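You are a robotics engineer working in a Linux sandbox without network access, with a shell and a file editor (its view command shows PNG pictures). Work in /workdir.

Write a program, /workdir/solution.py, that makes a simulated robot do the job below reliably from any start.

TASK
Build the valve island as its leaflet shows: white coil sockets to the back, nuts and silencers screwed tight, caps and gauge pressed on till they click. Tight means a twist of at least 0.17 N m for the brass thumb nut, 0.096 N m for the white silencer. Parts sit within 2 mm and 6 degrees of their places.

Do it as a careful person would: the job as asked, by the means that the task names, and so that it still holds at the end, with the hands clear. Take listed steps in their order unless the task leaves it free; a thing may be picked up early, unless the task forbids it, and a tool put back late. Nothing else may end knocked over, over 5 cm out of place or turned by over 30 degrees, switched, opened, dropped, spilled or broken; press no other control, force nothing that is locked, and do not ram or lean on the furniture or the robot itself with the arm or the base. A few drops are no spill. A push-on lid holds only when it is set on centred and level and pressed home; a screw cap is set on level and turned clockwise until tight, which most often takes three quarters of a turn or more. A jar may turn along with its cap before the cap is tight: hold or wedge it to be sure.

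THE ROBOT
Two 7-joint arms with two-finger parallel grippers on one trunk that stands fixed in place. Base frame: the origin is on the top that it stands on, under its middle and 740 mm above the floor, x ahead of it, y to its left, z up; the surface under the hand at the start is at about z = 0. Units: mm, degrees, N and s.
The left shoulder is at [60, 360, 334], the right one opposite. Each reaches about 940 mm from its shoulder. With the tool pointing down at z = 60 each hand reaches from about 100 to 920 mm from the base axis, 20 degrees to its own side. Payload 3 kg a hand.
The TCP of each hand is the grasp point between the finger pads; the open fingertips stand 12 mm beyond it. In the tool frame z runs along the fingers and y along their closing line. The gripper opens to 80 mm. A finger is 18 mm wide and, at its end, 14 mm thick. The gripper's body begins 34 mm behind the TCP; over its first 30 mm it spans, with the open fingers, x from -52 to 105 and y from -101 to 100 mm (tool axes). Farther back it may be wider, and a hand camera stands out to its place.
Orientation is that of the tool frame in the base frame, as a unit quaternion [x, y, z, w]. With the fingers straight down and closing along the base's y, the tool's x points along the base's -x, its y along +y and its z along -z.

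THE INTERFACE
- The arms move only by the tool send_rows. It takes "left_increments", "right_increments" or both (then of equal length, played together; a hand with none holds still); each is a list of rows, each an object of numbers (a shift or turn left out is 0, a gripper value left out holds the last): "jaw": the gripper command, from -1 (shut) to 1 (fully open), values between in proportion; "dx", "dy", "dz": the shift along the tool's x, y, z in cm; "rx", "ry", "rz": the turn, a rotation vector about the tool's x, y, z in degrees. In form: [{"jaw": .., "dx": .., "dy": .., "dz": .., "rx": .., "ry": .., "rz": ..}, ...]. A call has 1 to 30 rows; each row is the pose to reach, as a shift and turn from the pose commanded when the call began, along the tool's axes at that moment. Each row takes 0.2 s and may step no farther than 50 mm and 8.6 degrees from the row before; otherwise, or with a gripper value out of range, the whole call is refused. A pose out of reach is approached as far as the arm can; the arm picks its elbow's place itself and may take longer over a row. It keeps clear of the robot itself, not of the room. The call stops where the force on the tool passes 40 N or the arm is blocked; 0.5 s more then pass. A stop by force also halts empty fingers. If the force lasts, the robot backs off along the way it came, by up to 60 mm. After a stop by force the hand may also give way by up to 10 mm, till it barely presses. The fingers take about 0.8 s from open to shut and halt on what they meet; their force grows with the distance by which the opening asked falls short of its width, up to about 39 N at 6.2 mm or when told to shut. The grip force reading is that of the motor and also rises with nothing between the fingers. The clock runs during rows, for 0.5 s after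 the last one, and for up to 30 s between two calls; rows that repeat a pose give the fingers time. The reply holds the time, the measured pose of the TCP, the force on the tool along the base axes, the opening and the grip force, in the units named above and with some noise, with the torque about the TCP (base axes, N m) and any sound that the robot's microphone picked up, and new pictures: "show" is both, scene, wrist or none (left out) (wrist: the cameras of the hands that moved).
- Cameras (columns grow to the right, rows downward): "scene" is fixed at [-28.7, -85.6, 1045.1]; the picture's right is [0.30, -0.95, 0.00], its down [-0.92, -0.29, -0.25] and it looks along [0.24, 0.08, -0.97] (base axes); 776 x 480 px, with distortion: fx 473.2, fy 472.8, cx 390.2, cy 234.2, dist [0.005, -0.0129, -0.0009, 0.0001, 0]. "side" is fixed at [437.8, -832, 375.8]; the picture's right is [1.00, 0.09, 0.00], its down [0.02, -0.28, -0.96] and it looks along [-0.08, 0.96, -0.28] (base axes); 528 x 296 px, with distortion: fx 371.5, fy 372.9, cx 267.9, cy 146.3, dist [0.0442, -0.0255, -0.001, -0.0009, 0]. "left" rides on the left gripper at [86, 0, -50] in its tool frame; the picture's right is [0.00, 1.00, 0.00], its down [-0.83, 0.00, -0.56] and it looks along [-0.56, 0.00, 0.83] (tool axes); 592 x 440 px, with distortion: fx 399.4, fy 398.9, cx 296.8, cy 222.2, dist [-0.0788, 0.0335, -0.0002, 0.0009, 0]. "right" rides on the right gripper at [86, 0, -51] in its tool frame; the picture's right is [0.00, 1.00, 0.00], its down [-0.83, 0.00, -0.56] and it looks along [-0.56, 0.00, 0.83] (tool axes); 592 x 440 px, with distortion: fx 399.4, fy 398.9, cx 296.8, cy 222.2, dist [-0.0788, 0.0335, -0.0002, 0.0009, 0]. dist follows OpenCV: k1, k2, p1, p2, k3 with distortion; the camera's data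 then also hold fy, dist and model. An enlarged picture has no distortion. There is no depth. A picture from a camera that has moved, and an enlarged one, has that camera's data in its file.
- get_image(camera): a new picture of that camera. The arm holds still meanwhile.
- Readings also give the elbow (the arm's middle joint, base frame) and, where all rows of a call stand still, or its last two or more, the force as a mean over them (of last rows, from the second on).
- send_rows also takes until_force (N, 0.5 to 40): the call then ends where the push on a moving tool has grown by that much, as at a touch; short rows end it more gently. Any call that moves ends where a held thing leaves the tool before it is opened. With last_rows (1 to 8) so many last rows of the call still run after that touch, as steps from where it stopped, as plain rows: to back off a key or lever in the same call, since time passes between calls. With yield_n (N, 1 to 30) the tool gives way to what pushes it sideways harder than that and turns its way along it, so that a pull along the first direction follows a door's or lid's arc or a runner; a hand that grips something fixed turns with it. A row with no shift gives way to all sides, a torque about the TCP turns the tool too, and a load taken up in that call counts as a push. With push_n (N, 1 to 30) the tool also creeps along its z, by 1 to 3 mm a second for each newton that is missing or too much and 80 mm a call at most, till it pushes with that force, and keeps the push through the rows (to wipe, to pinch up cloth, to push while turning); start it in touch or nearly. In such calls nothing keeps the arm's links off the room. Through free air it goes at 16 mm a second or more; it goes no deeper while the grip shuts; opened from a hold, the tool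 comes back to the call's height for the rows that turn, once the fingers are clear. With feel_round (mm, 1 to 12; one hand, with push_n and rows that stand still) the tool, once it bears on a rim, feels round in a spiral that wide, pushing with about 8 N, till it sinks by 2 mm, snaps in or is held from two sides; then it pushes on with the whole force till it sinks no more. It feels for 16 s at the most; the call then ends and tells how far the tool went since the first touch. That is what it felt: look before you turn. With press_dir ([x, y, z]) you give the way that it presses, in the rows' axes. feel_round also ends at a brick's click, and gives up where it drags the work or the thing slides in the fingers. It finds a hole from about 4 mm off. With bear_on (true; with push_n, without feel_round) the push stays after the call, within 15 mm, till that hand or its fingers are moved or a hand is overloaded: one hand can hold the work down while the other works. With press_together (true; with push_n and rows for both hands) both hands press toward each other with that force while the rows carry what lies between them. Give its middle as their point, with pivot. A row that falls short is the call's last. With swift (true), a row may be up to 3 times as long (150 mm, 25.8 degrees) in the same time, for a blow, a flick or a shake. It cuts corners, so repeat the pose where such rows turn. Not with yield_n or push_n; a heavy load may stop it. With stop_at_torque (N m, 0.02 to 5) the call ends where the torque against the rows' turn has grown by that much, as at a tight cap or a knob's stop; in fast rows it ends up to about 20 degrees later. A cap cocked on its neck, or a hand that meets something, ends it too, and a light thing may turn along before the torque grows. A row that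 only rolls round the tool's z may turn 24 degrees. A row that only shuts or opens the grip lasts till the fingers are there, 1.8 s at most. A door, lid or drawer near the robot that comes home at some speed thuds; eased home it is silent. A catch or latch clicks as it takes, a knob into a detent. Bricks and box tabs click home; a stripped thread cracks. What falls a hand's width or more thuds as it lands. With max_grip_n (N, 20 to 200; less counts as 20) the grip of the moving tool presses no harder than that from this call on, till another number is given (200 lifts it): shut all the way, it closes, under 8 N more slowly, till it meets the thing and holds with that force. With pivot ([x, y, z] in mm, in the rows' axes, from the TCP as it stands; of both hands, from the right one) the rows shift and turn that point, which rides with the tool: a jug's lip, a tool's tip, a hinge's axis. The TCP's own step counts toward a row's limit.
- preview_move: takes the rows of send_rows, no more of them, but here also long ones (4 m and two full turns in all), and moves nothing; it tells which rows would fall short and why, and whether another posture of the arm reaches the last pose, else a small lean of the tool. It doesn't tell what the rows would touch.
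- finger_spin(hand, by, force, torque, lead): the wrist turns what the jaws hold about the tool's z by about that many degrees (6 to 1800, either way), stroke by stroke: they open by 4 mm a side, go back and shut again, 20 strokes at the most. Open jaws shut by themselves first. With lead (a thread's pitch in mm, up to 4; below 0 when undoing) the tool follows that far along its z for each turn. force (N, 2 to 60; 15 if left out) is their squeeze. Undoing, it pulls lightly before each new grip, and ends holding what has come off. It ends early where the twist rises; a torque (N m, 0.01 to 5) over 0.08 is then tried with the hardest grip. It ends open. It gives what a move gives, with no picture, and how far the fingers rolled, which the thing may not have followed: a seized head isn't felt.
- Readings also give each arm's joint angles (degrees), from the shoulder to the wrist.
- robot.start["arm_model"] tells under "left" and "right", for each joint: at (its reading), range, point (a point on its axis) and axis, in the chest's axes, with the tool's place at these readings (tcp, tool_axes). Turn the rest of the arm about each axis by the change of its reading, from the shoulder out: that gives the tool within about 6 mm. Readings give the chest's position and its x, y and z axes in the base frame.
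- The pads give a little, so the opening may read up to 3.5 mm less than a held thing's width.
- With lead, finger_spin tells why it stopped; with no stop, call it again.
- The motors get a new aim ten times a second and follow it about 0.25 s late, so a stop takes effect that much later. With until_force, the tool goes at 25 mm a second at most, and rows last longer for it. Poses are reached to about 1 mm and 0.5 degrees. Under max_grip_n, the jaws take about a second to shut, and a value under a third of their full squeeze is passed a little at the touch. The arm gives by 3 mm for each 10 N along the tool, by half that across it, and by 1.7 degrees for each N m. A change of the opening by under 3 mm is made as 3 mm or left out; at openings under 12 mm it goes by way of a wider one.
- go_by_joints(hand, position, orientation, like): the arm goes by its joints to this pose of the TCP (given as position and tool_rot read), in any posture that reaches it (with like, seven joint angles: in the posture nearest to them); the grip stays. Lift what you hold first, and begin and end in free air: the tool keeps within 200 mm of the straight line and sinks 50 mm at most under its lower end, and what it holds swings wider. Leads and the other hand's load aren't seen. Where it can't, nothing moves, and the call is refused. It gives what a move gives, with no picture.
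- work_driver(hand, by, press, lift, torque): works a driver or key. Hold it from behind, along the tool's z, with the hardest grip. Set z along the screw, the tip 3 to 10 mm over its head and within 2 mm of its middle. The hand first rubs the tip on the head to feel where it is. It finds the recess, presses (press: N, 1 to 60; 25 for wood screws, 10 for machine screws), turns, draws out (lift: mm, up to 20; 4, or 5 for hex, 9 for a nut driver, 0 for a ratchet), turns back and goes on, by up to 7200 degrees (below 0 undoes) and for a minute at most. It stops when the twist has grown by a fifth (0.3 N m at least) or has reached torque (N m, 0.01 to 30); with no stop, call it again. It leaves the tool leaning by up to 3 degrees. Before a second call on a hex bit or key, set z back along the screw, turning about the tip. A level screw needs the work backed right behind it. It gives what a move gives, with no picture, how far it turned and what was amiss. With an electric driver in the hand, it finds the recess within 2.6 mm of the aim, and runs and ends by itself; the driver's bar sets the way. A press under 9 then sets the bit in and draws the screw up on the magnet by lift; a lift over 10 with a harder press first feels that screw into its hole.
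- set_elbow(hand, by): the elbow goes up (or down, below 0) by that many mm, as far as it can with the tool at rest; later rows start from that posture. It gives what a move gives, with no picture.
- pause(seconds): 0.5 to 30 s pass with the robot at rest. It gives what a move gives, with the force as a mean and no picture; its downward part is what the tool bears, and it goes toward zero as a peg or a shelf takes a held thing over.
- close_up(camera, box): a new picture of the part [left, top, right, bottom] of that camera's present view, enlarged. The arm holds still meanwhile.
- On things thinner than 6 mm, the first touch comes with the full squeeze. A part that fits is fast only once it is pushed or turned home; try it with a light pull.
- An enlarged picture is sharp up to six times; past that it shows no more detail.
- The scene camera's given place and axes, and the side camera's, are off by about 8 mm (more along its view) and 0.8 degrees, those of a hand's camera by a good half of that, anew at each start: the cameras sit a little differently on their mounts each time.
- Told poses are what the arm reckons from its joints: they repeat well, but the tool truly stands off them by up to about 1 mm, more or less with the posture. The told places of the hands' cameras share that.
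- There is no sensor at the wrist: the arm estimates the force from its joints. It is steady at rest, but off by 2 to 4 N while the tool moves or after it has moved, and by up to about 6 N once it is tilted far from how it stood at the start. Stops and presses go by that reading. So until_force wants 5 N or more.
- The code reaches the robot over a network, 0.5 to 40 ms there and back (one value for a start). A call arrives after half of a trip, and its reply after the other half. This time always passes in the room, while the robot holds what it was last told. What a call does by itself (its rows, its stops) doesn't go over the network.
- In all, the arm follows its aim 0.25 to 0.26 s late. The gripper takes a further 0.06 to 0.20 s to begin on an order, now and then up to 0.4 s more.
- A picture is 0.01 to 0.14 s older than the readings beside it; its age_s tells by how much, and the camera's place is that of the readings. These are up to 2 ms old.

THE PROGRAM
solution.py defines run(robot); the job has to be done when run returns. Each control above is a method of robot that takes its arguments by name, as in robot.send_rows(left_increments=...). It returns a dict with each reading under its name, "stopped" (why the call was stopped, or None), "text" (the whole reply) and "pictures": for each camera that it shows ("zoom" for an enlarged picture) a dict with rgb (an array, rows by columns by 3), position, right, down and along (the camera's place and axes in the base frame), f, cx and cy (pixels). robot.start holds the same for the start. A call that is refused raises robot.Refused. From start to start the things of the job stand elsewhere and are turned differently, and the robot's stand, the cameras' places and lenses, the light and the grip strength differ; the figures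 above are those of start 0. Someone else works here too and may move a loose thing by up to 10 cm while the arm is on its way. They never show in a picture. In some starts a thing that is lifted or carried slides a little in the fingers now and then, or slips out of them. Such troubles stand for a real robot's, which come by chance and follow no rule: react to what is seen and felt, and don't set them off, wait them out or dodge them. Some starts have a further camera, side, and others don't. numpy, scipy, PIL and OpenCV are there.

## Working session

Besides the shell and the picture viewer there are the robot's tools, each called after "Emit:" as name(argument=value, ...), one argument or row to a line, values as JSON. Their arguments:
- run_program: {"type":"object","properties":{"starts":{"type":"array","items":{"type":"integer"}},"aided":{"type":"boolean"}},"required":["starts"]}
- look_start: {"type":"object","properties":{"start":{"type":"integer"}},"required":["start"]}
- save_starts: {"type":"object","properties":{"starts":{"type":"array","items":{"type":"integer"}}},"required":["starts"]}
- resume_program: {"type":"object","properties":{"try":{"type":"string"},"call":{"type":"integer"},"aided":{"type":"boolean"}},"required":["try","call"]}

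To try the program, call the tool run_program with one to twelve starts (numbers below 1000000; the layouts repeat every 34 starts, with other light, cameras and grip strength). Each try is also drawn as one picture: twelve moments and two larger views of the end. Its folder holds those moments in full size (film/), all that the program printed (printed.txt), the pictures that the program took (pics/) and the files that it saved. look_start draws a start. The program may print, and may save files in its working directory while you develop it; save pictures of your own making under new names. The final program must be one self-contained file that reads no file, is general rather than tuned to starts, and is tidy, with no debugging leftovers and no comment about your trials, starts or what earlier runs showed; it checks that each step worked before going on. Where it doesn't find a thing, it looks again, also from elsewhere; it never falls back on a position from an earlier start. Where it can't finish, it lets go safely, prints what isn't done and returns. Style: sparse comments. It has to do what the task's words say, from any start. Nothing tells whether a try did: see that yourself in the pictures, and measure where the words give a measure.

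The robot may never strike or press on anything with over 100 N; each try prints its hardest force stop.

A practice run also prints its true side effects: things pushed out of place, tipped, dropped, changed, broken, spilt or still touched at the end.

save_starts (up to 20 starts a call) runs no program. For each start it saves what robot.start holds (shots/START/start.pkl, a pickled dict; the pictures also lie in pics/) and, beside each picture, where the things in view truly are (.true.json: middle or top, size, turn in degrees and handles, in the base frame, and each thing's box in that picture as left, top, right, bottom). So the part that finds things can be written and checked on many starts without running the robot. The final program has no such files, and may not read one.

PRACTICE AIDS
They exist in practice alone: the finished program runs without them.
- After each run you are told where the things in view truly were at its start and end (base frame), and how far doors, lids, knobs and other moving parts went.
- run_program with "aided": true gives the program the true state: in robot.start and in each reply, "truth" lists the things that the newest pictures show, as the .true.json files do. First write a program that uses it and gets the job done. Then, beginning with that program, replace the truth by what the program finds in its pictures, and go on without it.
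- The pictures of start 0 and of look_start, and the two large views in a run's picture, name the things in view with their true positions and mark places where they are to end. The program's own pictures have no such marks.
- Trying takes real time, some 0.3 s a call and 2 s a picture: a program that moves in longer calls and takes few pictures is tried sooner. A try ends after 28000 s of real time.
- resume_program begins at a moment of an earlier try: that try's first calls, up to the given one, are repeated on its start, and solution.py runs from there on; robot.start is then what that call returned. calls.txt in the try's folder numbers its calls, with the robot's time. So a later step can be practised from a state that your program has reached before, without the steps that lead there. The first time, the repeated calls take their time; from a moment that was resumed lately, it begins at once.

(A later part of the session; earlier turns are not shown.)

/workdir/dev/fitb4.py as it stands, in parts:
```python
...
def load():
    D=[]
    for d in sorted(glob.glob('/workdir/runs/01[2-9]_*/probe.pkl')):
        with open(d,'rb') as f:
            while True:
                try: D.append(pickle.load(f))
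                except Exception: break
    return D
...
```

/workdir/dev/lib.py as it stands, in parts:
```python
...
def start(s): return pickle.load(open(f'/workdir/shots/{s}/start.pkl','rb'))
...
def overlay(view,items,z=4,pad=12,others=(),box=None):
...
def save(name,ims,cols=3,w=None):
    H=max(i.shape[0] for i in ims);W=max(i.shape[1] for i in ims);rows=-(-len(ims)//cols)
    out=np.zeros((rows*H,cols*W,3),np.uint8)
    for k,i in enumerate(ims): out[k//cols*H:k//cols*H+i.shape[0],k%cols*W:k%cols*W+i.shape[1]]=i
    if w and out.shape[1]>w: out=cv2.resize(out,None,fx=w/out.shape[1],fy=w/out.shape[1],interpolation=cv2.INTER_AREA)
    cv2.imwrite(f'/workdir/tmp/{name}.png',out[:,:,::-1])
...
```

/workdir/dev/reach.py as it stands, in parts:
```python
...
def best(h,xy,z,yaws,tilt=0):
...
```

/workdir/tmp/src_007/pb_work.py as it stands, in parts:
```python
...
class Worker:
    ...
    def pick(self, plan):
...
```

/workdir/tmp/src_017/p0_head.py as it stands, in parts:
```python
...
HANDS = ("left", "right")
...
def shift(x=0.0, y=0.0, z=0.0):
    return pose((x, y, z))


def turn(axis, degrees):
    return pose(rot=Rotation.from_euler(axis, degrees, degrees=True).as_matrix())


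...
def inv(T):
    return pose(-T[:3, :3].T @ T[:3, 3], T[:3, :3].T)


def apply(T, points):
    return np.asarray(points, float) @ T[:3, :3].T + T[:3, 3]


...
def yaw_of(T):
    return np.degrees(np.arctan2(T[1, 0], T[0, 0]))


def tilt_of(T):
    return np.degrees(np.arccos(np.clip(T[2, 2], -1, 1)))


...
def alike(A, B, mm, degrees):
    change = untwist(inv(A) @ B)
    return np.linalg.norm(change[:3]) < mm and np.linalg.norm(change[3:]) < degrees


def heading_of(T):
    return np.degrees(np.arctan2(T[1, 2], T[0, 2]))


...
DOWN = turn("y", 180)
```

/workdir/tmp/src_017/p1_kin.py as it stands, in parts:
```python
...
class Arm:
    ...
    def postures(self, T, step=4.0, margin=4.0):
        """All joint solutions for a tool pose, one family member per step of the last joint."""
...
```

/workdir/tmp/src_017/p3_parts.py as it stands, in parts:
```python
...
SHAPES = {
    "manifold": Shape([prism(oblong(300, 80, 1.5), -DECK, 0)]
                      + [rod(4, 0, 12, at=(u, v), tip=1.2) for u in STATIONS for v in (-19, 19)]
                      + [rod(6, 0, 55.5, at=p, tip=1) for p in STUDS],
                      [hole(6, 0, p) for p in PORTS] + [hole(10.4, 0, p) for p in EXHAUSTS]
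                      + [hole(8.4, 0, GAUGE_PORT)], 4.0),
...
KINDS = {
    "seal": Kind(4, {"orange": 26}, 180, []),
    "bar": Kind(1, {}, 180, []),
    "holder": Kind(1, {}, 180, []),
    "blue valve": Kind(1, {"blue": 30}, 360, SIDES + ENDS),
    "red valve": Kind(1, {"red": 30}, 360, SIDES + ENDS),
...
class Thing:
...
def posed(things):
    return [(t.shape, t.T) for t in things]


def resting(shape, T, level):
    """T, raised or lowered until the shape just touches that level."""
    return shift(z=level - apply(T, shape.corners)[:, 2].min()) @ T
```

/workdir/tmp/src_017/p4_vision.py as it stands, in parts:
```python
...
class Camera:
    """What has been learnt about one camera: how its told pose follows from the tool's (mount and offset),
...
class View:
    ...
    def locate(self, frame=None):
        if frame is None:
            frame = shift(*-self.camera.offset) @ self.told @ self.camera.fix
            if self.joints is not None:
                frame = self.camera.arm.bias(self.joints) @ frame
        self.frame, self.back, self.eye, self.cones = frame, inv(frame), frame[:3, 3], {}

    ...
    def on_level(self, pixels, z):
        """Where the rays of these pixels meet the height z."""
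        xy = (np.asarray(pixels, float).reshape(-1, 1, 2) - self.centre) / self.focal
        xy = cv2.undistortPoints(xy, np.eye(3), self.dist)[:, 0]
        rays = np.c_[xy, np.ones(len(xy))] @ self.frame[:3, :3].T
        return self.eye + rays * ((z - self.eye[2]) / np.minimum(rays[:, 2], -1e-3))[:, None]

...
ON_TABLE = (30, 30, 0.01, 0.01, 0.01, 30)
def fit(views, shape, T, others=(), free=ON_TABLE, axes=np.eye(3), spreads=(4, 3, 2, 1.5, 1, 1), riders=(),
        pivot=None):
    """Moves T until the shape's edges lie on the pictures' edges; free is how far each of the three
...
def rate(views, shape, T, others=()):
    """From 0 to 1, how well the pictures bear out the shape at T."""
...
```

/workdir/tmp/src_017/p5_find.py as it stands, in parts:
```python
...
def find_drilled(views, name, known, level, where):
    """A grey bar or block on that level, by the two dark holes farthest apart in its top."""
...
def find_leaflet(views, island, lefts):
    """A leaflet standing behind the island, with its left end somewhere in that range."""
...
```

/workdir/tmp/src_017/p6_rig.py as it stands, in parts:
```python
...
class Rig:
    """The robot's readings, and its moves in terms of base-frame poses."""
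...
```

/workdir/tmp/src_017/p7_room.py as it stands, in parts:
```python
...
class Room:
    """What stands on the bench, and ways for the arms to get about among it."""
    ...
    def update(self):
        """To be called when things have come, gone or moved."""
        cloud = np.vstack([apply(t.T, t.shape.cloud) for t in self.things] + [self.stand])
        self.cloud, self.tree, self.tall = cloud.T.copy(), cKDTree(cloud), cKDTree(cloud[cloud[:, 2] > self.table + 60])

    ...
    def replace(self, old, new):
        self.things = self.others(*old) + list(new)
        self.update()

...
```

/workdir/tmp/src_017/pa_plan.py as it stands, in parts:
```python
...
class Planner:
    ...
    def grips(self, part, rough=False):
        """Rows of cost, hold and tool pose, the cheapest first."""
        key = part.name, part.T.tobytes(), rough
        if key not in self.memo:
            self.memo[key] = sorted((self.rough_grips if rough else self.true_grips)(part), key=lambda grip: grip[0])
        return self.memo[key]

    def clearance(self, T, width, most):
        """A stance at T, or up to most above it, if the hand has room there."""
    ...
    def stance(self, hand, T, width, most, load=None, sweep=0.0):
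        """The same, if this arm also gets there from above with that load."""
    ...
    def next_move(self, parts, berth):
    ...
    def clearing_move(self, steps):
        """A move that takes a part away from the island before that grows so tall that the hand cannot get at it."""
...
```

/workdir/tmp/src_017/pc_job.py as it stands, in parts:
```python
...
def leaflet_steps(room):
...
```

View /workdir/tmp/a.png

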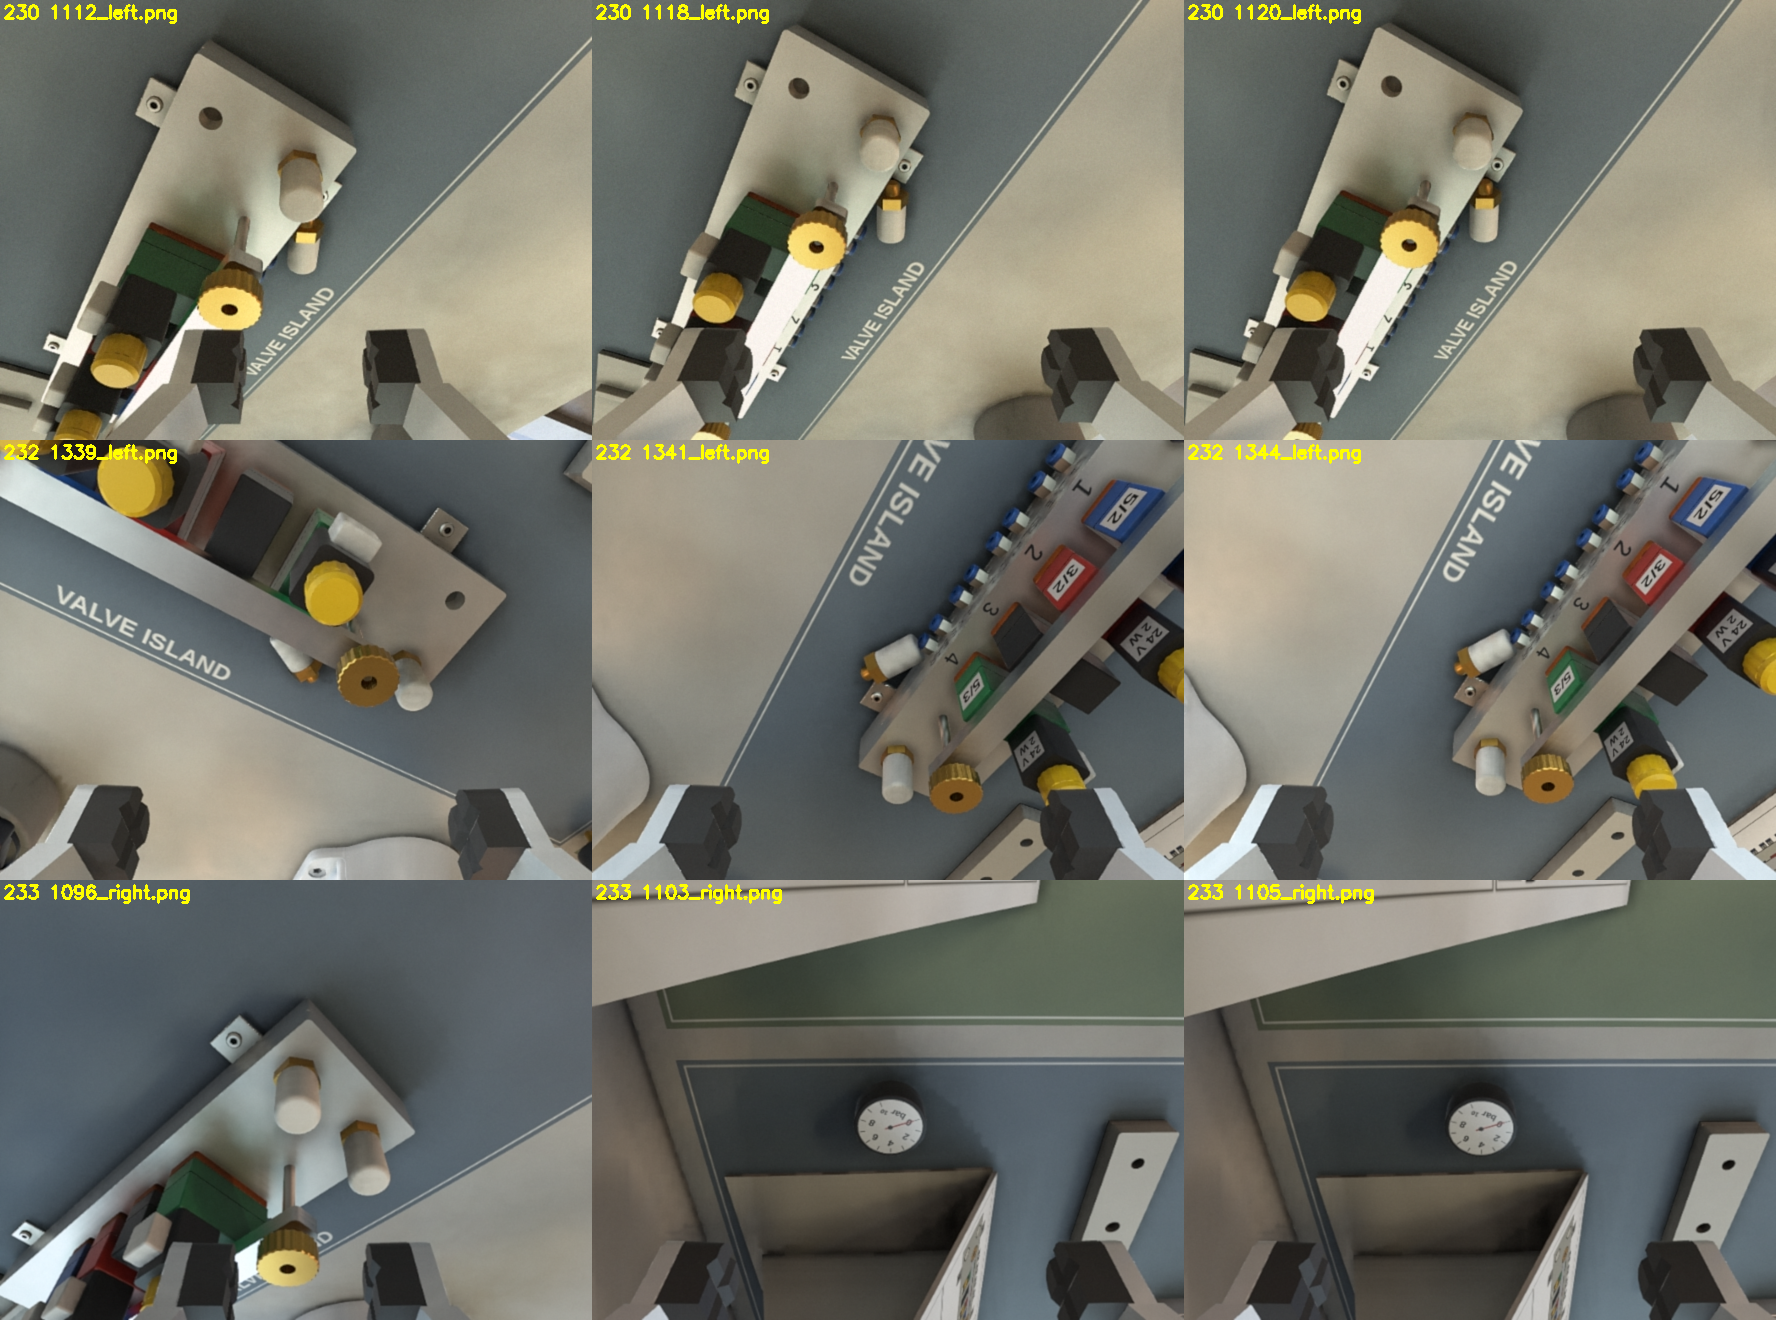

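```bash
cd /workdir; cat src/p9_finder.py; sed -n 1,150p src/pb_work.py
```

```text
# ---------------------------------------------------------------- keeping track of the parts

class Finder:
    def __init__(self, survey):
        self.survey, self.room, self.rig = survey, survey.room, survey.rig
        self.lost, self.before = [], None

    def on_bench(self, points):
        local = apply(inv(self.room.island), points)
        clear = (points[:, 0] > -110) & (local[:, 1] < WALL) & (abs(local[:, 0]) < 600)
        for x, y, radius in [(0, 0, 50)] + [(*arm.shoulder[:2], 92) for arm in self.rig.arms.values()]:
            clear &= np.hypot(np.maximum(points[:, 0] - x, 0), points[:, 1] - y) > radius
        return clear

    def missing(self, name):
        held = [load[0] for load in self.room.loads.values() if load]
        return KINDS[name].count - sum(t.name == name for t in self.room.things + held)

    def supports(self, name, fallen, near=None, radius=1e4):
        """The levels that a part may lie on, each with a test for the points that are on it and near enough."""
        room = self.room
        levels = [(room.table, None)]
        if name in ("seal", "bar"):
            levels = [(room.table + RAILS, None)] + levels * fallen
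        if fallen and name != "holder":
            for support, height in (("manifold", 0), ("rack", 5), ("holder", 15)):
                levels += [(t.T[2, 3] + height, t) for t in room.named(support)]
        for level, support in levels:
            def where(points):
                keep = self.on_bench(points)
                if near is not None:
                    keep &= np.linalg.norm((points - near)[:, :2], axis=1) < radius
                if support:
                    keep &= support.shape.depth(apply(inv(support.T), points * (1, 1, 0) + (level - 2) * UP)) < 10
                return keep

            yield level, where

    def spot(self, views, name, fallen=False, near=None, radius=1e4):
        """What may be further parts of that name in these views, the best first."""
        room, found = self.room, []
        known = [t for t in room.things if t.name != "strangers" and not (t.name == "rack" and name == "bar")]
        for level, where in self.supports(name, fallen, near, radius):
            if KINDS[name].patches:
                found += candidates(views, name, known, level, where, fallen, max(1, self.missing(name)))
            else:
                found += find_drilled(views, name, known, level, where)
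        found += [self.beside_seal(views, seal) for seal in room.slots[:2] if name == "bar"]
        for holder in room.named("holder") if name in IN_HOLDER else ():
            for x in HOLDER_HOLES:
                there = Thing(name, holder.T @ shift(x, 0, 15) @ IN_HOLDER[name])
                found.append(self.refit(views, there, (1, 1, 0.5 if name == "silencer" else 4, 0.01, 0.01, 30)))
        found = [t for t in found if not any(overlap(t, k) for k in room.named(name))]
        return sorted(found, key=lambda t: -t.score)

    def beside_seal(self, views, seal):
        """The bar in its own place in the rack, which lends it some credit."""
        best = max((self.refit(views, Thing("bar", seal @ shift(x, y)), slack=4.0)
                    for x in (-78, -26, 26, 78) for y in (-RACK_GAP, RACK_GAP)), key=lambda t: t.score)
        return Thing("bar", best.T, best.score + 0.08 * (best.score > LIKELY))

    def refit(self, views, thing, free=ON_TABLE, slack=2.0, aside=None):
        """The thing as the best of these views have it, if it is within about slack of where it was."""
        others, best = posed(self.room.others(thing, aside)), Thing(thing.name, thing.T, 0.0)
        top = thing.centre + UP * (apply(thing.T, thing.shape.corners)[:, 2].max() - thing.centre[2])
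        views = best_views(views, top, others) if len(views) > 1 else views
        spins = (0, 20, 40) if thing.name == "silencer" and tilt_of(thing.T) < 30 else (0,)
        for spin in spins if views else ():
            scale = max(1.0, views[0].focal[0] / np.linalg.norm(views[0].eye - top))
            T = fit(views, thing.shape, thing.T @ turn("z", spin), others, free,
                    spreads=np.geomspace(slack * scale, 1, 5))
            best = max(best, Thing(thing.name, T, rate(views, thing.shape, T, others)), key=lambda t: t.score)
        return best

    def accept(self, thing):
        room = self.room
        room.replace([], [thing])
        if thing.name == "bar" and abs(thing.T[2, 3] - room.table - RAILS) < 1:
            back = thing.T @ turn("z", 0 if thing.T[:3, 1] @ room.island[:3, 1] > 0 else 180)
            room.replace(room.named("rack"), [Thing("rack", back @ shift(0, -RACK_GAP, -RAILS))])

    def convincing(self, thing):
        dark = "black" in KINDS[thing.name].patches
        return thing.score > (SURE if thing.name == "bar" else 0.5 if dark else LIKELY)

    def take_stock(self):
        room, views = self.room, self.survey.views
        room.replace(room.named("leaflet"), [find_leaflet(views, room.island, (-380, -100)),
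                                             find_leaflet(views, room.island, (440, 520))])
        doubts = {}
        for name in KINDS:
            for thing in self.spot(views, name):
                if self.missing(name) and not any(overlap(thing, t) for t in room.named(name)):
                    if self.convincing(thing):
                        self.accept(thing)
                    else:
                        doubts.setdefault(name, thing.centre)
            room.slots = [seal.T for seal in room.named("seal")]
        for name in KINDS:
            if name == "bar" and room.slots:
                doubts[name] = np.mean(room.slots, axis=0)[:3, 3]
            while self.missing(name) and self.search(name, doubts.pop(name, None), fallen=False):
                pass
            room.slots = [seal.T for seal in room.named("seal")]
        room.replace([], find_strangers(views, room.island, room.things))
        self.before = self.survey.overview(), posed(room.things)

    def close_look(self, point, earlier=()):
        """A near view of that point, from a hand that has an easy way to it and from another side than earlier."""
        room, rig, options = self.room, self.rig, []
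        for hand, yaw, slant in itertools.product(HANDS, range(0, 360, 30), (10, 30)):
            T = rig.gaze(hand, point, yaw, 240, slant)
            q, cost, _ = room.postures(hand, T, 10)
            eye = (T @ rig.cameras[hand].mount)[:3, 3]
            if len(q) and min(room.hand_gaps(T, 80)) > 20:
                blocked = any(t.shape.hides(apply(inv(t.T), [point + 15 * UP]), apply(inv(t.T), eye))[0]
                              for t in room.things if np.linalg.norm(t.centre - point) > 10)
                again = any(unit(view.eye - point) @ unit(eye - point) > 0.8 for view in earlier)
                way = np.abs(q[0] - rig.joints(hand)).max() / 40
                options.append((cost[0] + 10 * blocked + 10 * again + way, hand, T, q[0]))
        for _, hand, T, q in sorted(options, key=lambda o: o[0])[:4]:
            try:
                return self.survey.look_from(hand, q, T)
            except Trouble:
                continue
        return None

    def changes(self):
        """Places where the scene camera shows something new since the stocktaking that no known move explains."""
        (old, then), new, now = self.before, self.survey.overview(), posed(self.room.things)
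        change = np.log(new.smooth + 8) - np.log(old.smooth + 8)
        change = np.linalg.norm(change - np.median(change, axis=(0, 1)), axis=2) > 0.3
        was_odd, is_odd = (np.linalg.norm(np.log((view.smooth + 8) / (cv2.medianBlur(view.rgb, 41) + 8.0)), axis=2)
                           for view in (old, new))
        change = cv2.morphologyEx(np.uint8(change & (is_odd > 0.6 * was_odd)), cv2.MORPH_OPEN, np.ones((3, 3)))
        rows, cols = np.nonzero(change)
        pixels, out = np.c_[cols, rows], []
        moved = [apply(T, shape.cloud) for first, second in ((then, now), (now, then)) for shape, T in first
                 if not any(s is shape and alike(T, S, 4, 180) for s, S in second)]
        if len(pixels):
            points = new.on_level(pixels, self.room.table + 12)
            apart = cKDTree(new.project(np.vstack(moved + [[0, 0, 0]]))).query(pixels)[0]
            keep = self.on_bench(points) & (apart > 17 * new.focal[0] / new.eye[2]) & ~new.hidden(points)
            points = points[keep]
            while len(points) > 5 and len(out) < 4:
                out.append(points[np.argmax(cKDTree(points).query_ball_point(points, 15, return_length=True))])
                points = points[np.linalg.norm(points - out[-1], axis=1) > 80]
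        return out

    def leads(self, name, near, fallen):
        """Places where a part of that name may be: near, then where something has changed, then by wide views."""
        spots, views = self.survey.spots, []
        wanted = np.ones(len(spots))
        if near is None:
            for view in self.survey.views:
                wanted[self.survey.visible(view, spots)] *= 0.6
        else:
            yield np.r_[near[:2], self.room.table + 15]
            wanted += 60 * np.exp(-0.5 * (np.linalg.norm(spots - near, axis=1) / 70) ** 2)
        if self.before:
            yield from sorted(self.changes(), key=lambda p: 0 if near is None else np.linalg.norm(p - near))
        for _ in range(8):
            views.append(self.survey.next_view(wanted))
            hints = [t for lying in {False, fallen} for t in self.spot(views[-2:], name, lying) if t.score > 0.33]
            yield from (t.centre for t in sorted(hints, key=lambda t: -t.score)[:2])

    def turned_over(self, view, part):
        """Some parts look much the same either way up. Once such a part has fallen, each near view adds to the
        evidence, and its pose is turned over when that speaks against it."""
        if part.way_up is None or part.attached or part.name not in ("coil", "block", "cap", "nut"):
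            return False
        others, middle = posed(self.room.others(part)), shift(z=part.shape.middle[2])
        twin = self.refit([view], Thing(part.name, part.T @ middle @ FLIP @ inv(middle)), slack=3.0, aside=part)
        if part.name == "coil":
            part.way_up += socket_rise(view, part.T, others) * (1 - (unit(view.eye - part.centre) @ part.T[:3, 2]) ** 2)
        else:
            this, that = (t.score + hole_credit(view, t.shape, t.T, others)
                          for t in (self.refit([view], part, slack=3.0), twin))
            part.way_up += this - that
        if part.way_up > -0.02:
            return False
        part.T, part.way_up = twin.T, -part.way_up
        self.room.update()
        return True

    def lying(self, views, name, point, fallen):
        """The part of that name that lies flat near that point; in doubt a view from a second side is added."""
        radius = 110
        while (found := self.spot(views, name, fallen, point, radius)) and found[0].score > 0.25:
            best = found[0]
            if len(views) > 1:
                if best.score < SURE and fallen:
                    tilted = self.refit(views, best, (5, 5, 5, 10, 10, 10), 3.0)
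                    best = tilted if tilted.score > best.score + 0.1 else best
                return best if self.convincing(best) else None
            if best.score > 0.68 and views[0].inside(views[0].project(apply(best.T, best.shape.corners))).mean() > 0.9:
                return best
            point, radius = best.centre, 45
            if (view := self.close_look(point, views)) is None:
                break
            views.append(view)
            self.refresh(view, point)
        return None

    def leaning(self, views, name, point):
        """The same for a part that leans on something."""
        first, known = views[0], [t for t in self.room.things if t.name not in ("strangers", "fittings")]

        def match(seeing, pixel, level):
            found = match_leaning(seeing, pixel, name, level, posed(known))
            clear = found and not any(overlap(found, t, 7 if t.loose else 5) for t in known)
            return found if clear else Thing(name, None, 0.0)

        hints = []
        for level, where in self.supports(name, True, point, 110):
            seeds = seeds_for([first], name, known, level, where)[:3 if level == self.room.table else 1]
            hints += [(match([first], pixel, level), level) for _, _, pixel in seeds]
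        hint, level = max(hints, key=lambda h: h[0].score, default=(None, None))
        if hint and hint.score > LIKELY and (second := self.close_look(hint.centre, [first])):
            views.append(second)
            pairs = [first, second], [second, first]
            found = max((match(pair, pair[0].project(hint.centre), level) for pair in pairs), key=lambda t: t.score)
            return found if found.score > 0.52 else None
        return None

    def inspect(self, name, point, fallen):
        """Looks from close by for a part of that name near that point."""
        if (view := self.close_look(point)) is None:
            return None
        self.refresh(view, point)
        views = [view]
        found = self.lying(views, name, point, fallen)
        if fallen and KINDS[name].patches and not (found and found.score > SURE):
            found = max(filter(None, (found, self.leaning(views, name, point))), key=lambda t: t.score, default=None)
        if found and fallen:
            found.way_up = 0.1 * found.T[2, 2]
            for view in views:
                self.turned_over(view, found)
        return found

    def search(self, name, near=None, fallen=True):
        """Looks about until a further part of that name is found."""
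        tried = []
        try:
            for point in self.leads(name, near, fallen):
                if all(np.linalg.norm(point - p) > 20 for p in tried):
                    tried.append(point)
                    if found := self.inspect(name, point, fallen):
                        self.accept(found)
                        return found
        except Trouble as trouble:
            print(f"Looking for the {name}: {trouble}")
        return None

    def lose(self, thing):
        self.room.replace([thing], [])
        self.lost.append(thing)

    def refresh(self, view, point, but=None):
        """Brings the loose things round that point up to date from a near view; those not there are lost."""
        room = self.room
        for thing in room.others(but):
            if thing.loose and np.linalg.norm(thing.centre - point) < 130 \
                    and Outline(view, thing.shape, thing.T, posed(room.others(thing))).share > 0.7:
                seen = self.refit([view], thing, slack=3.0)
                if self.convincing(seen):
                    thing.T, thing.score = seen.T, seen.score
                elif seen.score < 0.15 and not thing.steady:
                    self.lose(thing)
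        room.update()

    def confirm(self, view, part):
        """Makes sure from a near view that the part and its neighbours are where they are thought to be."""
        if self.turned_over(view, part):
            raise Trouble(f"the {part.name} is the other way up")
        seen = self.refit([view], part, slack=3.0)
        if self.convincing(seen) or (seen.score > 0.33 and alike(seen.T, part.T, 2.5, 5)):
            part.T, part.score = seen.T, seen.score
        elif part.steady or part.attached:
            part.steady = False
        else:
            self.lose(part)
        self.refresh(view, part.centre, part)
        if self.lost:
            raise Trouble(f"the {self.lost[0].name} is not where it was")

    def find_lost(self):
        while self.lost:
            self.lost.sort(key=lambda t: t.name != "holder")
            thing = self.lost.pop(0)
            if self.missing(thing.name) and (found := self.search(thing.name, thing.centre)):
                found.steady = np.linalg.norm(found.centre - thing.centre) < 3

    def in_hand(self, view, part, held, hold):
        """The pose of the load in the tool's axes as this view has it, and how well that is borne out."""
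        shape, T, others = part.shape, view.tool @ held, posed(self.room.things)
        axes = turn("z", line_yaw(view.tool[:3, 1]))[:3, :3]
        spin = 4 if hold.line is None and KINDS[part.name].period != ROUND else 0.3
        grip, about = pose(apply(T, hold.point), axes), shift(*hold.point)

        def slide(pitch, angle, drop, step, blur):
            start = shift(z=-drop) @ grip @ turn("y", pitch) @ inv(grip) @ T @ about @ turn("z", angle) @ inv(about)
            return best_slide(view, shape, start, np.arange(-8, 8, step)[:, None] * UP, blur, others)

        def settle(start, *free):
            found = fit([view], shape, start, others, free, axes, (5, 4, 3, 2, 1.5, 1), pivot=hold.point)
            risen = max(apply(found, hold.point)[2] - grip[2, 3], 0)
            return rate([view], shape, found, others) - 0.02 * risen, found

        (score, best), margin = settle(T, 0.5, 0.3, 0.3, 0.3, 0.8, spin), 0.06
        for pitch in (0, -7, 7, -16, 16):
            slid = settle(slide(pitch, 0, 2, 0.4, 0.5)[1], 2, 0.3, 2, 1.5, 3, max(spin, 1.5))
            if slid[0] > max(score + margin, 0.5):
                (score, best), margin = slid, 0.02
            if score > 0.7:
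                break
        for others in (others, []) if score < 0.3 else ():
            starts = [slide(pitch, angle, drop, 1.0, 1.5) for pitch in (0, -12, 12, -25, 25) for drop in (2, 14, 26)
                      for angle in (range(0, 360, 10) if spin > 1 else [0])]
            for _, start in sorted(starts, key=lambda s: -s[0])[:10]:
                slid = settle(start, 3, 0.3, 3, 1.5, 6, 6)
                if slid[0] > max(score + 0.05, 0.38):
                    score, best = slid
        return (inv(view.tool) @ best if score > 0.3 else held), score

    def drift(self, view, berth, load=()):
        """What takes the berth from where it is thought to be to where this view has it."""
        base = berth.base
        group = [t for t in self.room.things if t.fitted and base.name == "manifold"]
        others = posed(self.room.others(base, *group)) + list(load)
        free = (1, 1, 0.25, 0.03, 0.03, 0.25) if base.name == "manifold" else (3, 3, 0.25, 0.03, 0.03, 2)
        T = fit([view], base.shape, base.T, others, free, spreads=(4, 3, 2, 1.5, 1), riders=posed(group))
        return T @ inv(base.T)

    def at_berth(self, view, part, berth):
        """The part that was set on the berth, as this view has it."""
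        drift = self.drift(view, berth, [(part.shape, part.T)])
        home, spin = drift @ part.T, 0.01 if KINDS[part.name].period == ROUND and part.name != "silencer" else 5
        _, high = best_slide(view, part.shape, home, np.arange(0, berth.entry + 1, 0.4)[:, None] * UP, 0.5,
                             posed(self.room.others(part)))
        seen, raised = (self.refit([view], Thing(part.name, T), (0.5, 0.5, 2, 2, 2, spin), aside=part)
                        for T in (home, high))
        seen = raised if raised.score > seen.score + 0.1 else seen
        return Thing(part.name, inv(drift) @ seen.T, seen.score)

    def askew(self, views, part, entry):
        """The part as these views have it if it has caught on something, up to entry over its place."""
        others, steps = posed(self.room.others(part)), np.arange(-10, 10.1, 1.0)
        slides = np.array([(x, y, 0) for x in steps for y in steps])
        yaws = (0,) if KINDS[part.name].period == ROUND else (-9, 0, 9)
        heights = np.linspace(2, entry, 1 + int(entry / 7))
        leans = itertools.product((-12, -6, 0, 6, 12), (-14, -7, 0, 7, 14), yaws, heights)
        starts = [best_slide(views[-1], part.shape, part.T @ twist(np.r_[0, 0, z, a, b, yaw]), slides, 1.0, others)
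                  for a, b, yaw, z in leans]
        found = [Thing(part.name, T) for _, T in sorted(starts, key=lambda s: -s[0])[:12]]
        for count in (4, 1):
            found = [self.refit(views, thing, (4, 4, 4, 6, 6, 6), 4.0, part) for thing in found]
            found = sorted(found, key=lambda t: -t.score)[:count]
        return found[0]


# ---------------------------------------------------------------- handling the parts

PECKS = [(0, 0), (1.3, 0), (-1.3, 0), (0, 1.3), (0, -1.3), (2.6, 0), (-2.6, 0), (3.9, 0), (-3.9, 0)]


class Worker:
    def __init__(self, finder):
        self.finder, self.room, self.rig = finder, finder.room, finder.rig
        self.planner, self.hold, self.source = Planner(self.room), None, None

    def rise(self, hand, least=0.0):
        rig, T, opening, load = self.rig, self.rig.tool(hand), self.rig.opening(hand), self.room.loads[hand]
        low = apply(T, bounds(opening, load)[:, BOX_CORNERS])[..., 2].min() - self.room.table
        if low < 125:
            start, high, _, _ = self.room.way_up(hand, rig.joints(hand), T, opening, load, max(least, 45 - low, 3))
            rig.back_off(hand, shift(z=3) @ T, start, high)

    def lower(self, hand, *goals, force=TOUCH, step=2.5):
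        """Goes gently through the goals; gives how far above the last one the tool was stopped.
        As the force is only an estimate, a touch counts once it has come twice in the same place."""
        height = np.inf
        for _ in range(5):
            stopped = self.rig.glide(hand, *goals, step=step, until_force=force)["stopped"] or ""
            T = self.rig.tool(hand)
            before, height = height, (T - goals[-1])[2, 3]
            if "as was asked" not in stopped or before - height < 0.7 or height < 0.3:
                break
            goals = [goal for goal in goals if goal[2, 3] < T[2, 3]]
        return height

    def feel(self, hand, force):
        """Feels round for the way in, and pushes down with that force."""
        down = -self.rig.tool(hand)[2, :3]
        self.rig.call("send_rows", **{hand + "_increments": [{"dz": 0.0}] * 3}, push_n=force, feel_round=4,
                      press_dir=down.tolist())

    def peck(self, hand, T, entry, depth, force):
        """Lowers the tool to depth over T, and a little aside as long as the load stays on the rim, at entry.
        Gives the height over T at which it has gone in, or None."""
        axes, heights = turn("z", line_yaw(T[:3, 1]))[:3, :3], []

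        def dip(x, y):
            at = shift(*axes @ (x, y, 0)) @ T
            if heights:
                top = max(heights) + 3
                self.rig.glide(hand, shift(z=top - heights[-1]) @ self.rig.tool(hand), shift(z=top) @ at, step=4)
            heights.append(self.lower(hand, shift(z=depth) @ at, force=force, step=1.5) + depth)
            self.check_load(hand)

        for x, y in PECKS:
            dip(x, y)
            if heights[-1] < entry - 1.7 or heights[-1] < max(heights) - 2.5:
                return heights[-1]
            if min(heights) > entry + 5:
                return None
        dip(*PECKS[np.argmin(heights) if np.ptp(heights) > 1.5 else 0])
        return heights[-1] if heights[-1] < max(heights) - 2.5 else None

    def go_over(self, hand, stance, height=45.0):
        """Brings the tool to that height over the stance."""
        rig, room, above = self.rig, self.room, self.room.over(stance.T, height)
        room.park(other(hand))
        try:
            room.travel(hand, stance.q_high, stance.high)
            self.check_load(hand)
            if not rig.can_glide(hand, above, stance.T):
                if (q := room.follow(hand, stance.q, above, rig.opening(hand))) is not None:
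                    room.travel(hand, q, above)
                if not rig.can_glide(hand, above, stance.T):
                    raise Trouble("the arm cannot go down there")
        except Trouble:
            self.check_load(hand)
            self.planner.failed += [(hand, stance.T)] * 2
            raise
        return above

    def grips_load(self, hand):
        width = self.hold.width
        return (0.5 * width if self.hold.rough else width - 4.5) < self.rig.opening(hand) < width + 2.5

    def check_load(self, hand):
        load = self.room.loads[hand]
        if load and self.rig.opening(hand) < 2.5:
            part, self.room.loads[hand] = load[0], None
            part.T = self.rig.tool(hand) @ load[1]
            self.finder.lost.append(part)
            raise Trouble(f"the {part.name} slipped out of the fingers")

    def close_in(self, plan):
        """Brings the hand over the part for a last look; gives the tool's pose at the part."""
        rig, hand, part, stance, before = self.rig, plan.hand, plan.part, plan.pick, plan.part.T
        rig.jaws(hand, stance.opening)
        rig.glide(hand, self.go_over(hand, stance) @ shift(z=-30))
        self.finder.confirm(rig.look(hand), part)
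        if stands_round(part) or plan.hold is RAKE:
            return shift(*(part.T - before)[:3, 3]) @ stance.T
        return part.T @ inv(before) @ stance.T

    def rake(self, plan):
        hand, stroke = plan.hand, shift(*(plan.goal - plan.part.T)[:3, 3])
        T = self.close_in(plan)
        self.planner.failed.append((hand, T))
        if self.lower(hand, self.room.over(T, 40), T) < 4:
            self.rig.glide(hand, stroke @ self.rig.tool(hand), step=3, until_force=15)
        plan.part.T = shift(*(self.rig.tool(hand) - T)[:2, 3]) @ plan.part.T
        self.finder.lose(plan.part)
        self.withdraw(hand, 80)

    def grip(self, plan):
        rig, room, hand, part, stance = self.rig, self.room, plan.hand, plan.part, plan.pick
        T, self.hold, self.planner.need = self.close_in(plan), plan.hold, 0.0
        fresh = self.planner.clearance(T, plan.hold.width, 1.0)
        try:
            if fresh is None:
                raise Trouble(f"no room for the fingers at the {part.name}")
            if fresh.opening != stance.opening:
                rig.jaws(hand, fresh.opening)
            if self.lower(hand, room.over(fresh.T, 40), fresh.T) > 2:
                raise Trouble(f"the hand met something at the {part.name}")
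            rig.jaws(hand, 0)
            if not self.grips_load(hand):
                rig.jaws(hand, max(fresh.opening, rig.opening(hand) + 6))
                raise Trouble(f"the {part.name} was not gripped")
        except Trouble:
            self.planner.failed.append((hand, T))
            raise
        held = inv(rig.tool(hand)) @ part.T
        held[1, 3] -= apply(held, plan.hold.point)[1]
        room.loads[hand], self.source = (part, held), copy.copy(stance)
        self.source.T, self.source.opening = rig.tool(hand), fresh.opening
        room.replace([part], [])

    def aim(self, hand, berth, goal, by_eye):
        """Looks at load and berth together; gives the tool's pose with the load at goal, and a stance for it
        unless the load has shifted too far in the fingers."""
        part, before = self.room.loads[hand]
        view = self.rig.look(hand)
        held = self.finder.in_hand(view, part, before, self.hold)[0] if by_eye else before
        self.room.loads[hand] = (part, held)
        T = self.finder.drift(view, berth, [(part.shape, view.tool @ held)]) @ goal @ inv(held)
        for self.planner.need in (0.9, -0.8) if alike(inv(held), inv(before), 9, 12) else ():
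            if stance := self.planner.clearance(goal @ inv(held), self.hold.width, berth.drop + 1):
                return T, stance
        return T, None

    def descend(self, hand, stance, height=0.0):
        """Brings the load to that height over the stance, the last part of the way by feel."""
        self.rig.glide(hand, self.go_over(hand, stance, max(45, height + 30)))
```

```bash
cd /workdir/dev; cat > st.py <<'E'
from lib import *
class R0:
    class Refused(Exception): pass
    def __init__(s,n): s.start=start(n)
def pic(s,name):
    f=f'/workdir/runs/017_start{s}/pics/{name}';p=json.load(open(f+'.json'));p['rgb']=cv2.imread(f+'.png')[:,:,::-1].copy();return View(p,Camera())
Y0={230:-70,232:-70,233:330}
def base(s):
    room=Room(Rig(R0(s%34)));M=shift(293,Y0[s],28)@turn('z',-90);room.island=M;room.table=0.
    room.things=[Thing('manifold',M),Thing('fittings',M)];room.update()
    room.allows=lambda h,T:room.postures(h,T)[2].max(initial=-99)>-2
    return room
def built(room,n):
    steps=leaflet_steps(room);come=[]
    for st in steps[:n]:
        if not any(alike(t.T,st.T,1,1) for t in come): t=Thing(st.name,st.T);t.fitted=True;come.append(t)
    room.replace([],come);return steps[n:]
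E
cat > t161.py <<'E'
from st import *
ims=[];out={}
for s,name,px in ((230,'1120_left',(301,215)),(232,'1344_left',(301,213))):
    room=base(s);M=room.island;built(room,22);v=pic(s,name)
    T=fit([v],SHAPES['manifold'],M,[],(5,5,.25,.03,.03,1),spreads=(12,8,6,4,3,2,1.5,1),riders=posed([t for t in room.things if t.fitted]));D=T@inv(M)
    v.locate(inv(D)@v.frame)
    c=v.on_level([px],10)[0];best=None
    for yaw in range(0,360,15):
        T0=resting(SHAPES['silencer'],shift(*c)@turn('z',yaw)@KINDS['silencer'].fallen[0]@shift(*-SHAPES['silencer'].middle),0)
        T1=fit([v],SHAPES['silencer'],T0,posed(room.things),ON_TABLE,spreads=(8,6,4,3,2,1));sc=rate([v],SHAPES['silencer'],T1,posed(room.things))
        if best is None or sc>best[0]: best=sc,T1
    L=inv(M)@best[1];print(s,best[0],apply(L,SHAPES['silencer'].middle),heading_of(L));out[s]=L
    ims.append(overlay(v,[(SHAPES['silencer'],best[1]),(SHAPES['fittings'],M),(SHAPES['manifold'],M)],z=3,box=(180,100,420,330)))
s=233;room=base(s);M=room.island;v=pic(s,'1105_right');c=v.on_level([(296,247)],36)[0];T=fit([v],SHAPES['gauge'],shift(*c[:2]),[],ON_TABLE,spreads=(8,4,2,1));print(rate([v],SHAPES['gauge'],T,[]),(inv(M)@T)[:3,3]);out[s]=inv(M)@T
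print('leaflet corners',apply(inv(M),v.on_level([(133,297),(403,290)],0)))
ims.append(v.rgb);pickle.dump(out,open('/workdir/tmp/s17.pkl','wb'));save('a',ims,3)
E
rm -f ../tmp/a.png; timeout 100 python3 t161.py; grep -n "def find_leaflet" -A32 ../src/p5_find.py;  grep -n "def find_strangers" -A32 ../src/p5_find.py
```

```text
230 0.6775373890432415 [ 81.33 -54.63 -18.9 ] -151.84750589791997
232 0.7288646501600383 [ 78.52 -56.71 -18.9 ] 151.57779603869764
0.5638307807397003 [365.83 284.17 -28.  ]
leaflet corners [[298.98 404.38 -28.  ]
 [304.21 207.78 -28.  ]]
229:def find_leaflet(views, island, lefts):
230-    """A leaflet standing behind the island, with its left end somewhere in that range."""
231-    rim = np.array([(u, 5, 9) for u in np.linspace(-200, 200, 17)]
232-                   + [(u, 0.5 * r, 0.866 * r) for u in (-203, 203) for r in (30, 60, 90, 120)])
233-    mat = np.array([(u, -6, 0) for u in np.linspace(-200, 200, 17)]
234-                   + [(u, v, 0) for u in (-217, 217) for v in (0, 5, 10, 15)])
235-    guesses = np.array([island @ shift(u + 210, v, -DECK) @ turn("z", yaw) for u in np.arange(*lefts, 6.0)
236-                        for v in range(120, 280, 5) for yaw in (-6, -4, -2, 0, 2, 4, 6)])
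237-    points = np.einsum("nij,pj->npi", guesses[:, :3, :3], np.vstack([rim, mat])) + guesses[:, None, :3, 3]
238-    total = np.zeros(len(guesses))
239-    for view in views:
240-        uv = view.project(points)
241-        light, seen = np.clip(view.sample(view.colours.mean(2), uv), 0, 0.6), view.inside(uv)
242-        total += ((light[:, :len(rim)] - light[:, len(rim):]) * seen[:, :len(rim)] * seen[:, len(rim):]).sum(1)
243-    T = fit(views, SHAPES["leaflet"], guesses[np.argmax(total)], spreads=(3, 2, 1))
244-    return Thing("leaflet", T, total.max())
245-
246-
247-def find_strangers(views, island, known):
248-    """Whatever stands on the neighbour's mat, as round posts."""
249-    xs, ys = np.arange(424.0, 640.0, 2), np.arange(-100.0, 200.0, 2)
250-    frame = island @ shift(z=12 - DECK)
251-    points = apply(frame, np.stack([*np.meshgrid(xs, ys), np.zeros((len(ys), len(xs)))], -1))
252-    odd, seen = np.zeros(points.shape[:2]), np.zeros(points.shape[:2])
253-    for view in views:
254-        uv = view.project(points)
255-        valid = view.inside(uv) & (unit(view.eye - points)[..., 2] > 0.65)
256-        valid[valid] = ~view.hidden(points[valid], posed(known))
257-        if valid.sum() > 2000:
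258-            colours = view.sample(view.colours, uv)
259-            off = colours - np.median(colours[valid], axis=0)
260-            differs = (np.linalg.norm(off @ CHROMA.T, axis=2) > 0.1) | (abs(off.mean(2) + 0.15) > 0.45)
261-            odd, seen = odd + valid * differs, seen + valid
247:def find_strangers(views, island, known):
248-    """Whatever stands on the neighbour's mat, as round posts."""
249-    xs, ys = np.arange(424.0, 640.0, 2), np.arange(-100.0, 200.0, 2)
250-    frame = island @ shift(z=12 - DECK)
251-    points = apply(frame, np.stack([*np.meshgrid(xs, ys), np.zeros((len(ys), len(xs)))], -1))
252-    odd, seen = np.zeros(points.shape[:2]), np.zeros(points.shape[:2])
253-    for view in views:
254-        uv = view.project(points)
255-        valid = view.inside(uv) & (unit(view.eye - points)[..., 2] > 0.65)
256-        valid[valid] = ~view.hidden(points[valid], posed(known))
257-        if valid.sum() > 2000:
258-            colours = view.sample(view.colours, uv)
259-            off = colours - np.median(colours[valid], axis=0)
260-            differs = (np.linalg.norm(off @ CHROMA.T, axis=2) > 0.1) | (abs(off.mean(2) + 0.15) > 0.45)
261-            odd, seen = odd + valid * differs, seen + valid
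262-    taken = cv2.morphologyEx((odd > 0.6 * seen).astype(np.uint8), cv2.MORPH_CLOSE, np.ones((5, 5)))
263-    depth, posts = 2 * cv2.distanceTransform(np.pad(taken, 1), cv2.DIST_L2, 5)[1:-1, 1:-1], []
264-    while depth.max() > 11:
265-        _, radius, _, (col, row) = cv2.minMaxLoc(depth)
266-        posts.append(rod(2 * radius + 2, -DECK, 2, at=(xs[col], ys[row])))
267-        cv2.circle(depth, (col, row), int(radius / 2) + 2, 0, -1)
268-    return [Thing("strangers", island, shape=Shape(posts, (), 3.0))] if posts else []
```

```bash
cd /workdir/dev; cat > t162.py <<'E'
from st import *
out=pickle.load(open('/workdir/tmp/s17.pkl','rb'));S={}
for s in (230,232,233):
    room=base(s);M=room.island
    fs=sorted(glob.glob(f'/workdir/runs/017_start{s}/pics/*[th].png'),key=lambda x:int(os.path.basename(x).split('_')[0]))
    fs=[os.path.basename(f)[:-4] for f in fs if 'left' in f or 'right' in f];print(s,fs[:24]);vs=[pic(s,f) for f in fs[:10]]
    L=[find_leaflet(vs,M,r) for r in ((-380,-100),(440,520))]
    H=max(find_drilled(vs,'holder',room.things+L,0.,lambda p:np.ones(len(p),bool)),key=lambda t:t.score,default=None)
    S[s]=[(t.name,inv(M)@t.T) for t in L+[H] if t]
    for n,T in S[s]: print(n,T[:3,3],round(yaw_of(T),1))
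pickle.dump(S,open('/workdir/tmp/s17b.pkl','wb'))
E
timeout 200 python3 t162.py; cat ../runs/017_start232/calls.txt | sed -n 30,140p | awk '{printf "%s:%s:%s ", $1,$2,substr($4,1,4)}'
```

```text
230 ['000_left', '000_right', '008_left', '012_left', '014_left', '017_left', '019_left', '023_left', '027_left', '031_left', '034_left', '040_left', '047_right', '049_right', '052_right', '056_right', '059_right', '063_right', '067_right', '071_right', '073_right', '196_left', '243_right', '252_right']
leaflet [ -2.89 196.28 -28.  ] -1.6
leaflet [651.65 126.51 -28.  ] 1.7
232 ['000_left', '000_right', '009_left', '012_left', '014_left', '017_left', '019_left', '023_left', '030_left', '033_left', '037_left', '043_right', '046_right', '048_right', '051_right', '054_right', '057_right', '060_right', '063_right', '065_right', '067_right', '287_left', '340_left', '473_right']
leaflet [ -6.77 210.83 -28.  ] 0.2
leaflet [729.75 113.62 -28.  ] 5.3
233 ['000_left', '000_right', '008_left', '012_left', '014_left', '018_left', '022_left', '025_left', '029_left', '033_left', '041_right', '051_right', '054_right', '056_right', '059_right', '061_right', '067_right', '138_right', '166_right', '191_left', '201_left', '220_left', '232_left', '237_left']
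leaflet [ 99.6  204.81 -28.  ] 1.5
leaflet [656.31 212.37 -28.  ] -3.4
holder [267.36 122.76 -28.  ] -0.1
30:50.0:go_b 31:51.4:go_b 32:54.9:go_b 33:57.6:go_b 34:57.7:get_ 35:60.5:go_b 36:60.6:get_ 37:64.4:go_b 38:64.4:get_ 39:66.8:go_b 40:66.8:get_ 41:69.4:go_b 42:71.5:go_b 43:71.5:get_ 44:74.3:go_b 45:74.3:get_ 46:77.0:go_b 47:79.0:go_b 48:79.0:get_ 49:82.7:go_b 50:82.7:get_ 51:84.4:go_b 52:84.4:get_ 53:87.1:go_b 54:87.1:get_ 55:118.8:go_b 56:118.9:get_ 57:119.2:prev 58:119.3:prev 59:119.3:prev 60:119.3:prev 61:120.0:prev 62:120.0:prev 63:120.0:prev 64:120.0:prev 65:120.0:prev 66:120.0:prev 67:120.5:prev 68:120.5:prev 69:120.5:prev 70:120.5:prev 71:120.5:prev 72:120.5:prev 73:120.7:prev 74:120.8:prev 75:120.8:prev 76:120.8:prev 77:120.8:prev 78:120.8:prev 79:121.0:prev 80:121.0:prev 81:121.0:prev 82:121.0:prev 83:121.0:prev 84:121.0:prev 85:121.2:prev 86:121.2:prev 87:121.2:prev 88:121.2:prev 89:121.2:prev 90:121.3:prev 91:121.4:prev 92:121.5:prev 93:121.5:prev 94:121.5:prev 95:121.5:prev 96:121.5:prev 97:121.7:prev 98:121.7:prev 99:121.7:prev 100:121.9:prev 101:121.9:prev 102:121.9:prev 103:121.9:prev 104:121.9:prev 105:121.9:prev 106:122.1:prev 107:122.1:prev 108:122.1:prev 109:122.1:prev 110:122.2:prev 111:122.2:prev 112:122.3:prev 113:122.3:prev 114:122.3:prev 115:122.4:prev 116:122.4:prev 117:122.4:prev 118:122.4:prev 119:122.4:prev 120:122.4:prev 121:122.5:prev 122:122.5:prev 123:122.6:prev 124:122.6:prev 125:122.6:prev 126:122.6:prev 127:122.8:prev 128:122.8:prev 129:122.8:prev 130:123.1:prev 131:123.1:prev 132:123.1:prev 133:123.2:prev 134:123.2:prev 135:123.2:prev 136:123.6:prev 137:123.6:prev 138:123.6:prev 139:124.2:prev 140:124.2:prev 
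```

```bash
cd /workdir/dev; cat >> st.py <<'E'
LP=pickle.load(open('/workdir/tmp/s17.pkl','rb'))
def scene(s,n,L=None):
    room=base(s);M=room.island
    extra={230:[('leaflet',shift(-3,196,-28)),('leaflet',shift(691,213,-28)),('holder',shift(250,125,-28))],232:[('leaflet',shift(-7,211,-28)),('leaflet',shift(691,213,-28)),('holder',shift(250,150,-28))],
      233:[('leaflet',shift(94,205,-28)@turn('z',1.5)),('leaflet',shift(660,212,-28)),('holder',shift(267,123,-28))]}[s]
    part=Thing('gauge' if s==233 else 'silencer',M@(LP[s] if L is None else L))
    room.replace([],[Thing(a,M@T) for a,T in extra]+[part]);steps=built(room,n);return room,Planner(room),part,steps
def show(room,p): return p and (p.hand,p.part.name,apply(inv(room.island),p.part.centre)[:2].round(),'tilt',round(tilt_of(p.part.T)),'sl',round(tilt_of(p.pick.T@DOWN)),'yaw',round(yaw_of(inv(room.island)@p.pick.T)),'w',p.hold.width,'ROUGH'*p.hold.rough,'eff',round(p.effort,1),round(p.cost,1),'to',p.berth.base.name if p.berth.base else apply(inv(room.island),p.goal[:3,3])[:2].round())
E
cat > t163.py <<'E'
from st import *
for s,n in eval(sys.argv[1]):
    room,pl,part,steps=scene(s,n);b=[x for x in steps if x.name==part.name][-1];t=time.time()
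    print('==',s,n,len(steps))
    for rough in (False,True):
        G=pl.grips(part,rough);ok=[(c,h,T) for c,h,T in G if pl.clearance(T,h.width,3. if rough else 5.)]
        print(' rough',rough,len(G),'clear',len(ok),{hd:sum(bool(pl.stance(hd,T,h.width,3. if rough else 5.)) for c,h,T in ok[:60]) for hd in HANDS},[(round(c,1),h.width,round(tilt_of(T@DOWN)),round(yaw_of(inv(room.island)@T))) for c,h,T in ok[:12]])
    if n==0: print(' clearing',show(room,pl.clearing_move(steps)))
    else: print(' next',show(room,pl.next_move([part],b)))
    print(' %.0fs'%(time.time()-t),flush=True)
E
(timeout 200 python3 t163.py "[(230,0),(230,19)]" > ../tmp/o1 2>&1 & timeout 200 python3 t163.py "[(233,20),(232,0),(232,19)]" > ../tmp/o2 2>&1; wait); cat ../tmp/o1 ../tmp/o2
```

```text
== 230 0 21
 rough False 78 clear 0 {'left': 0, 'right': 0} []
 rough True 2332 clear 0 {'left': 0, 'right': 0} []
 clearing None
 4s
== 230 19 2
 rough False 78 clear 0 {'left': 0, 'right': 0} []
 rough True 2332 clear 0 {'left': 0, 'right': 0} []
 next None
 6s
== 233 20 1
 rough False 312 clear 0 {'left': 0, 'right': 0} []
 rough True 936 clear 0 {'left': 0, 'right': 0} []
 next None
 2s
== 232 0 21
 rough False 78 clear 0 {'left': 0, 'right': 0} []
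 rough True 2330 clear 0 {'left': 0, 'right': 0} []
 clearing None
 4s
== 232 19 2
 rough False 78 clear 0 {'left': 0, 'right': 0} []
 rough True 2330 clear 0 {'left': 0, 'right': 0} []
 next None
 6s
```

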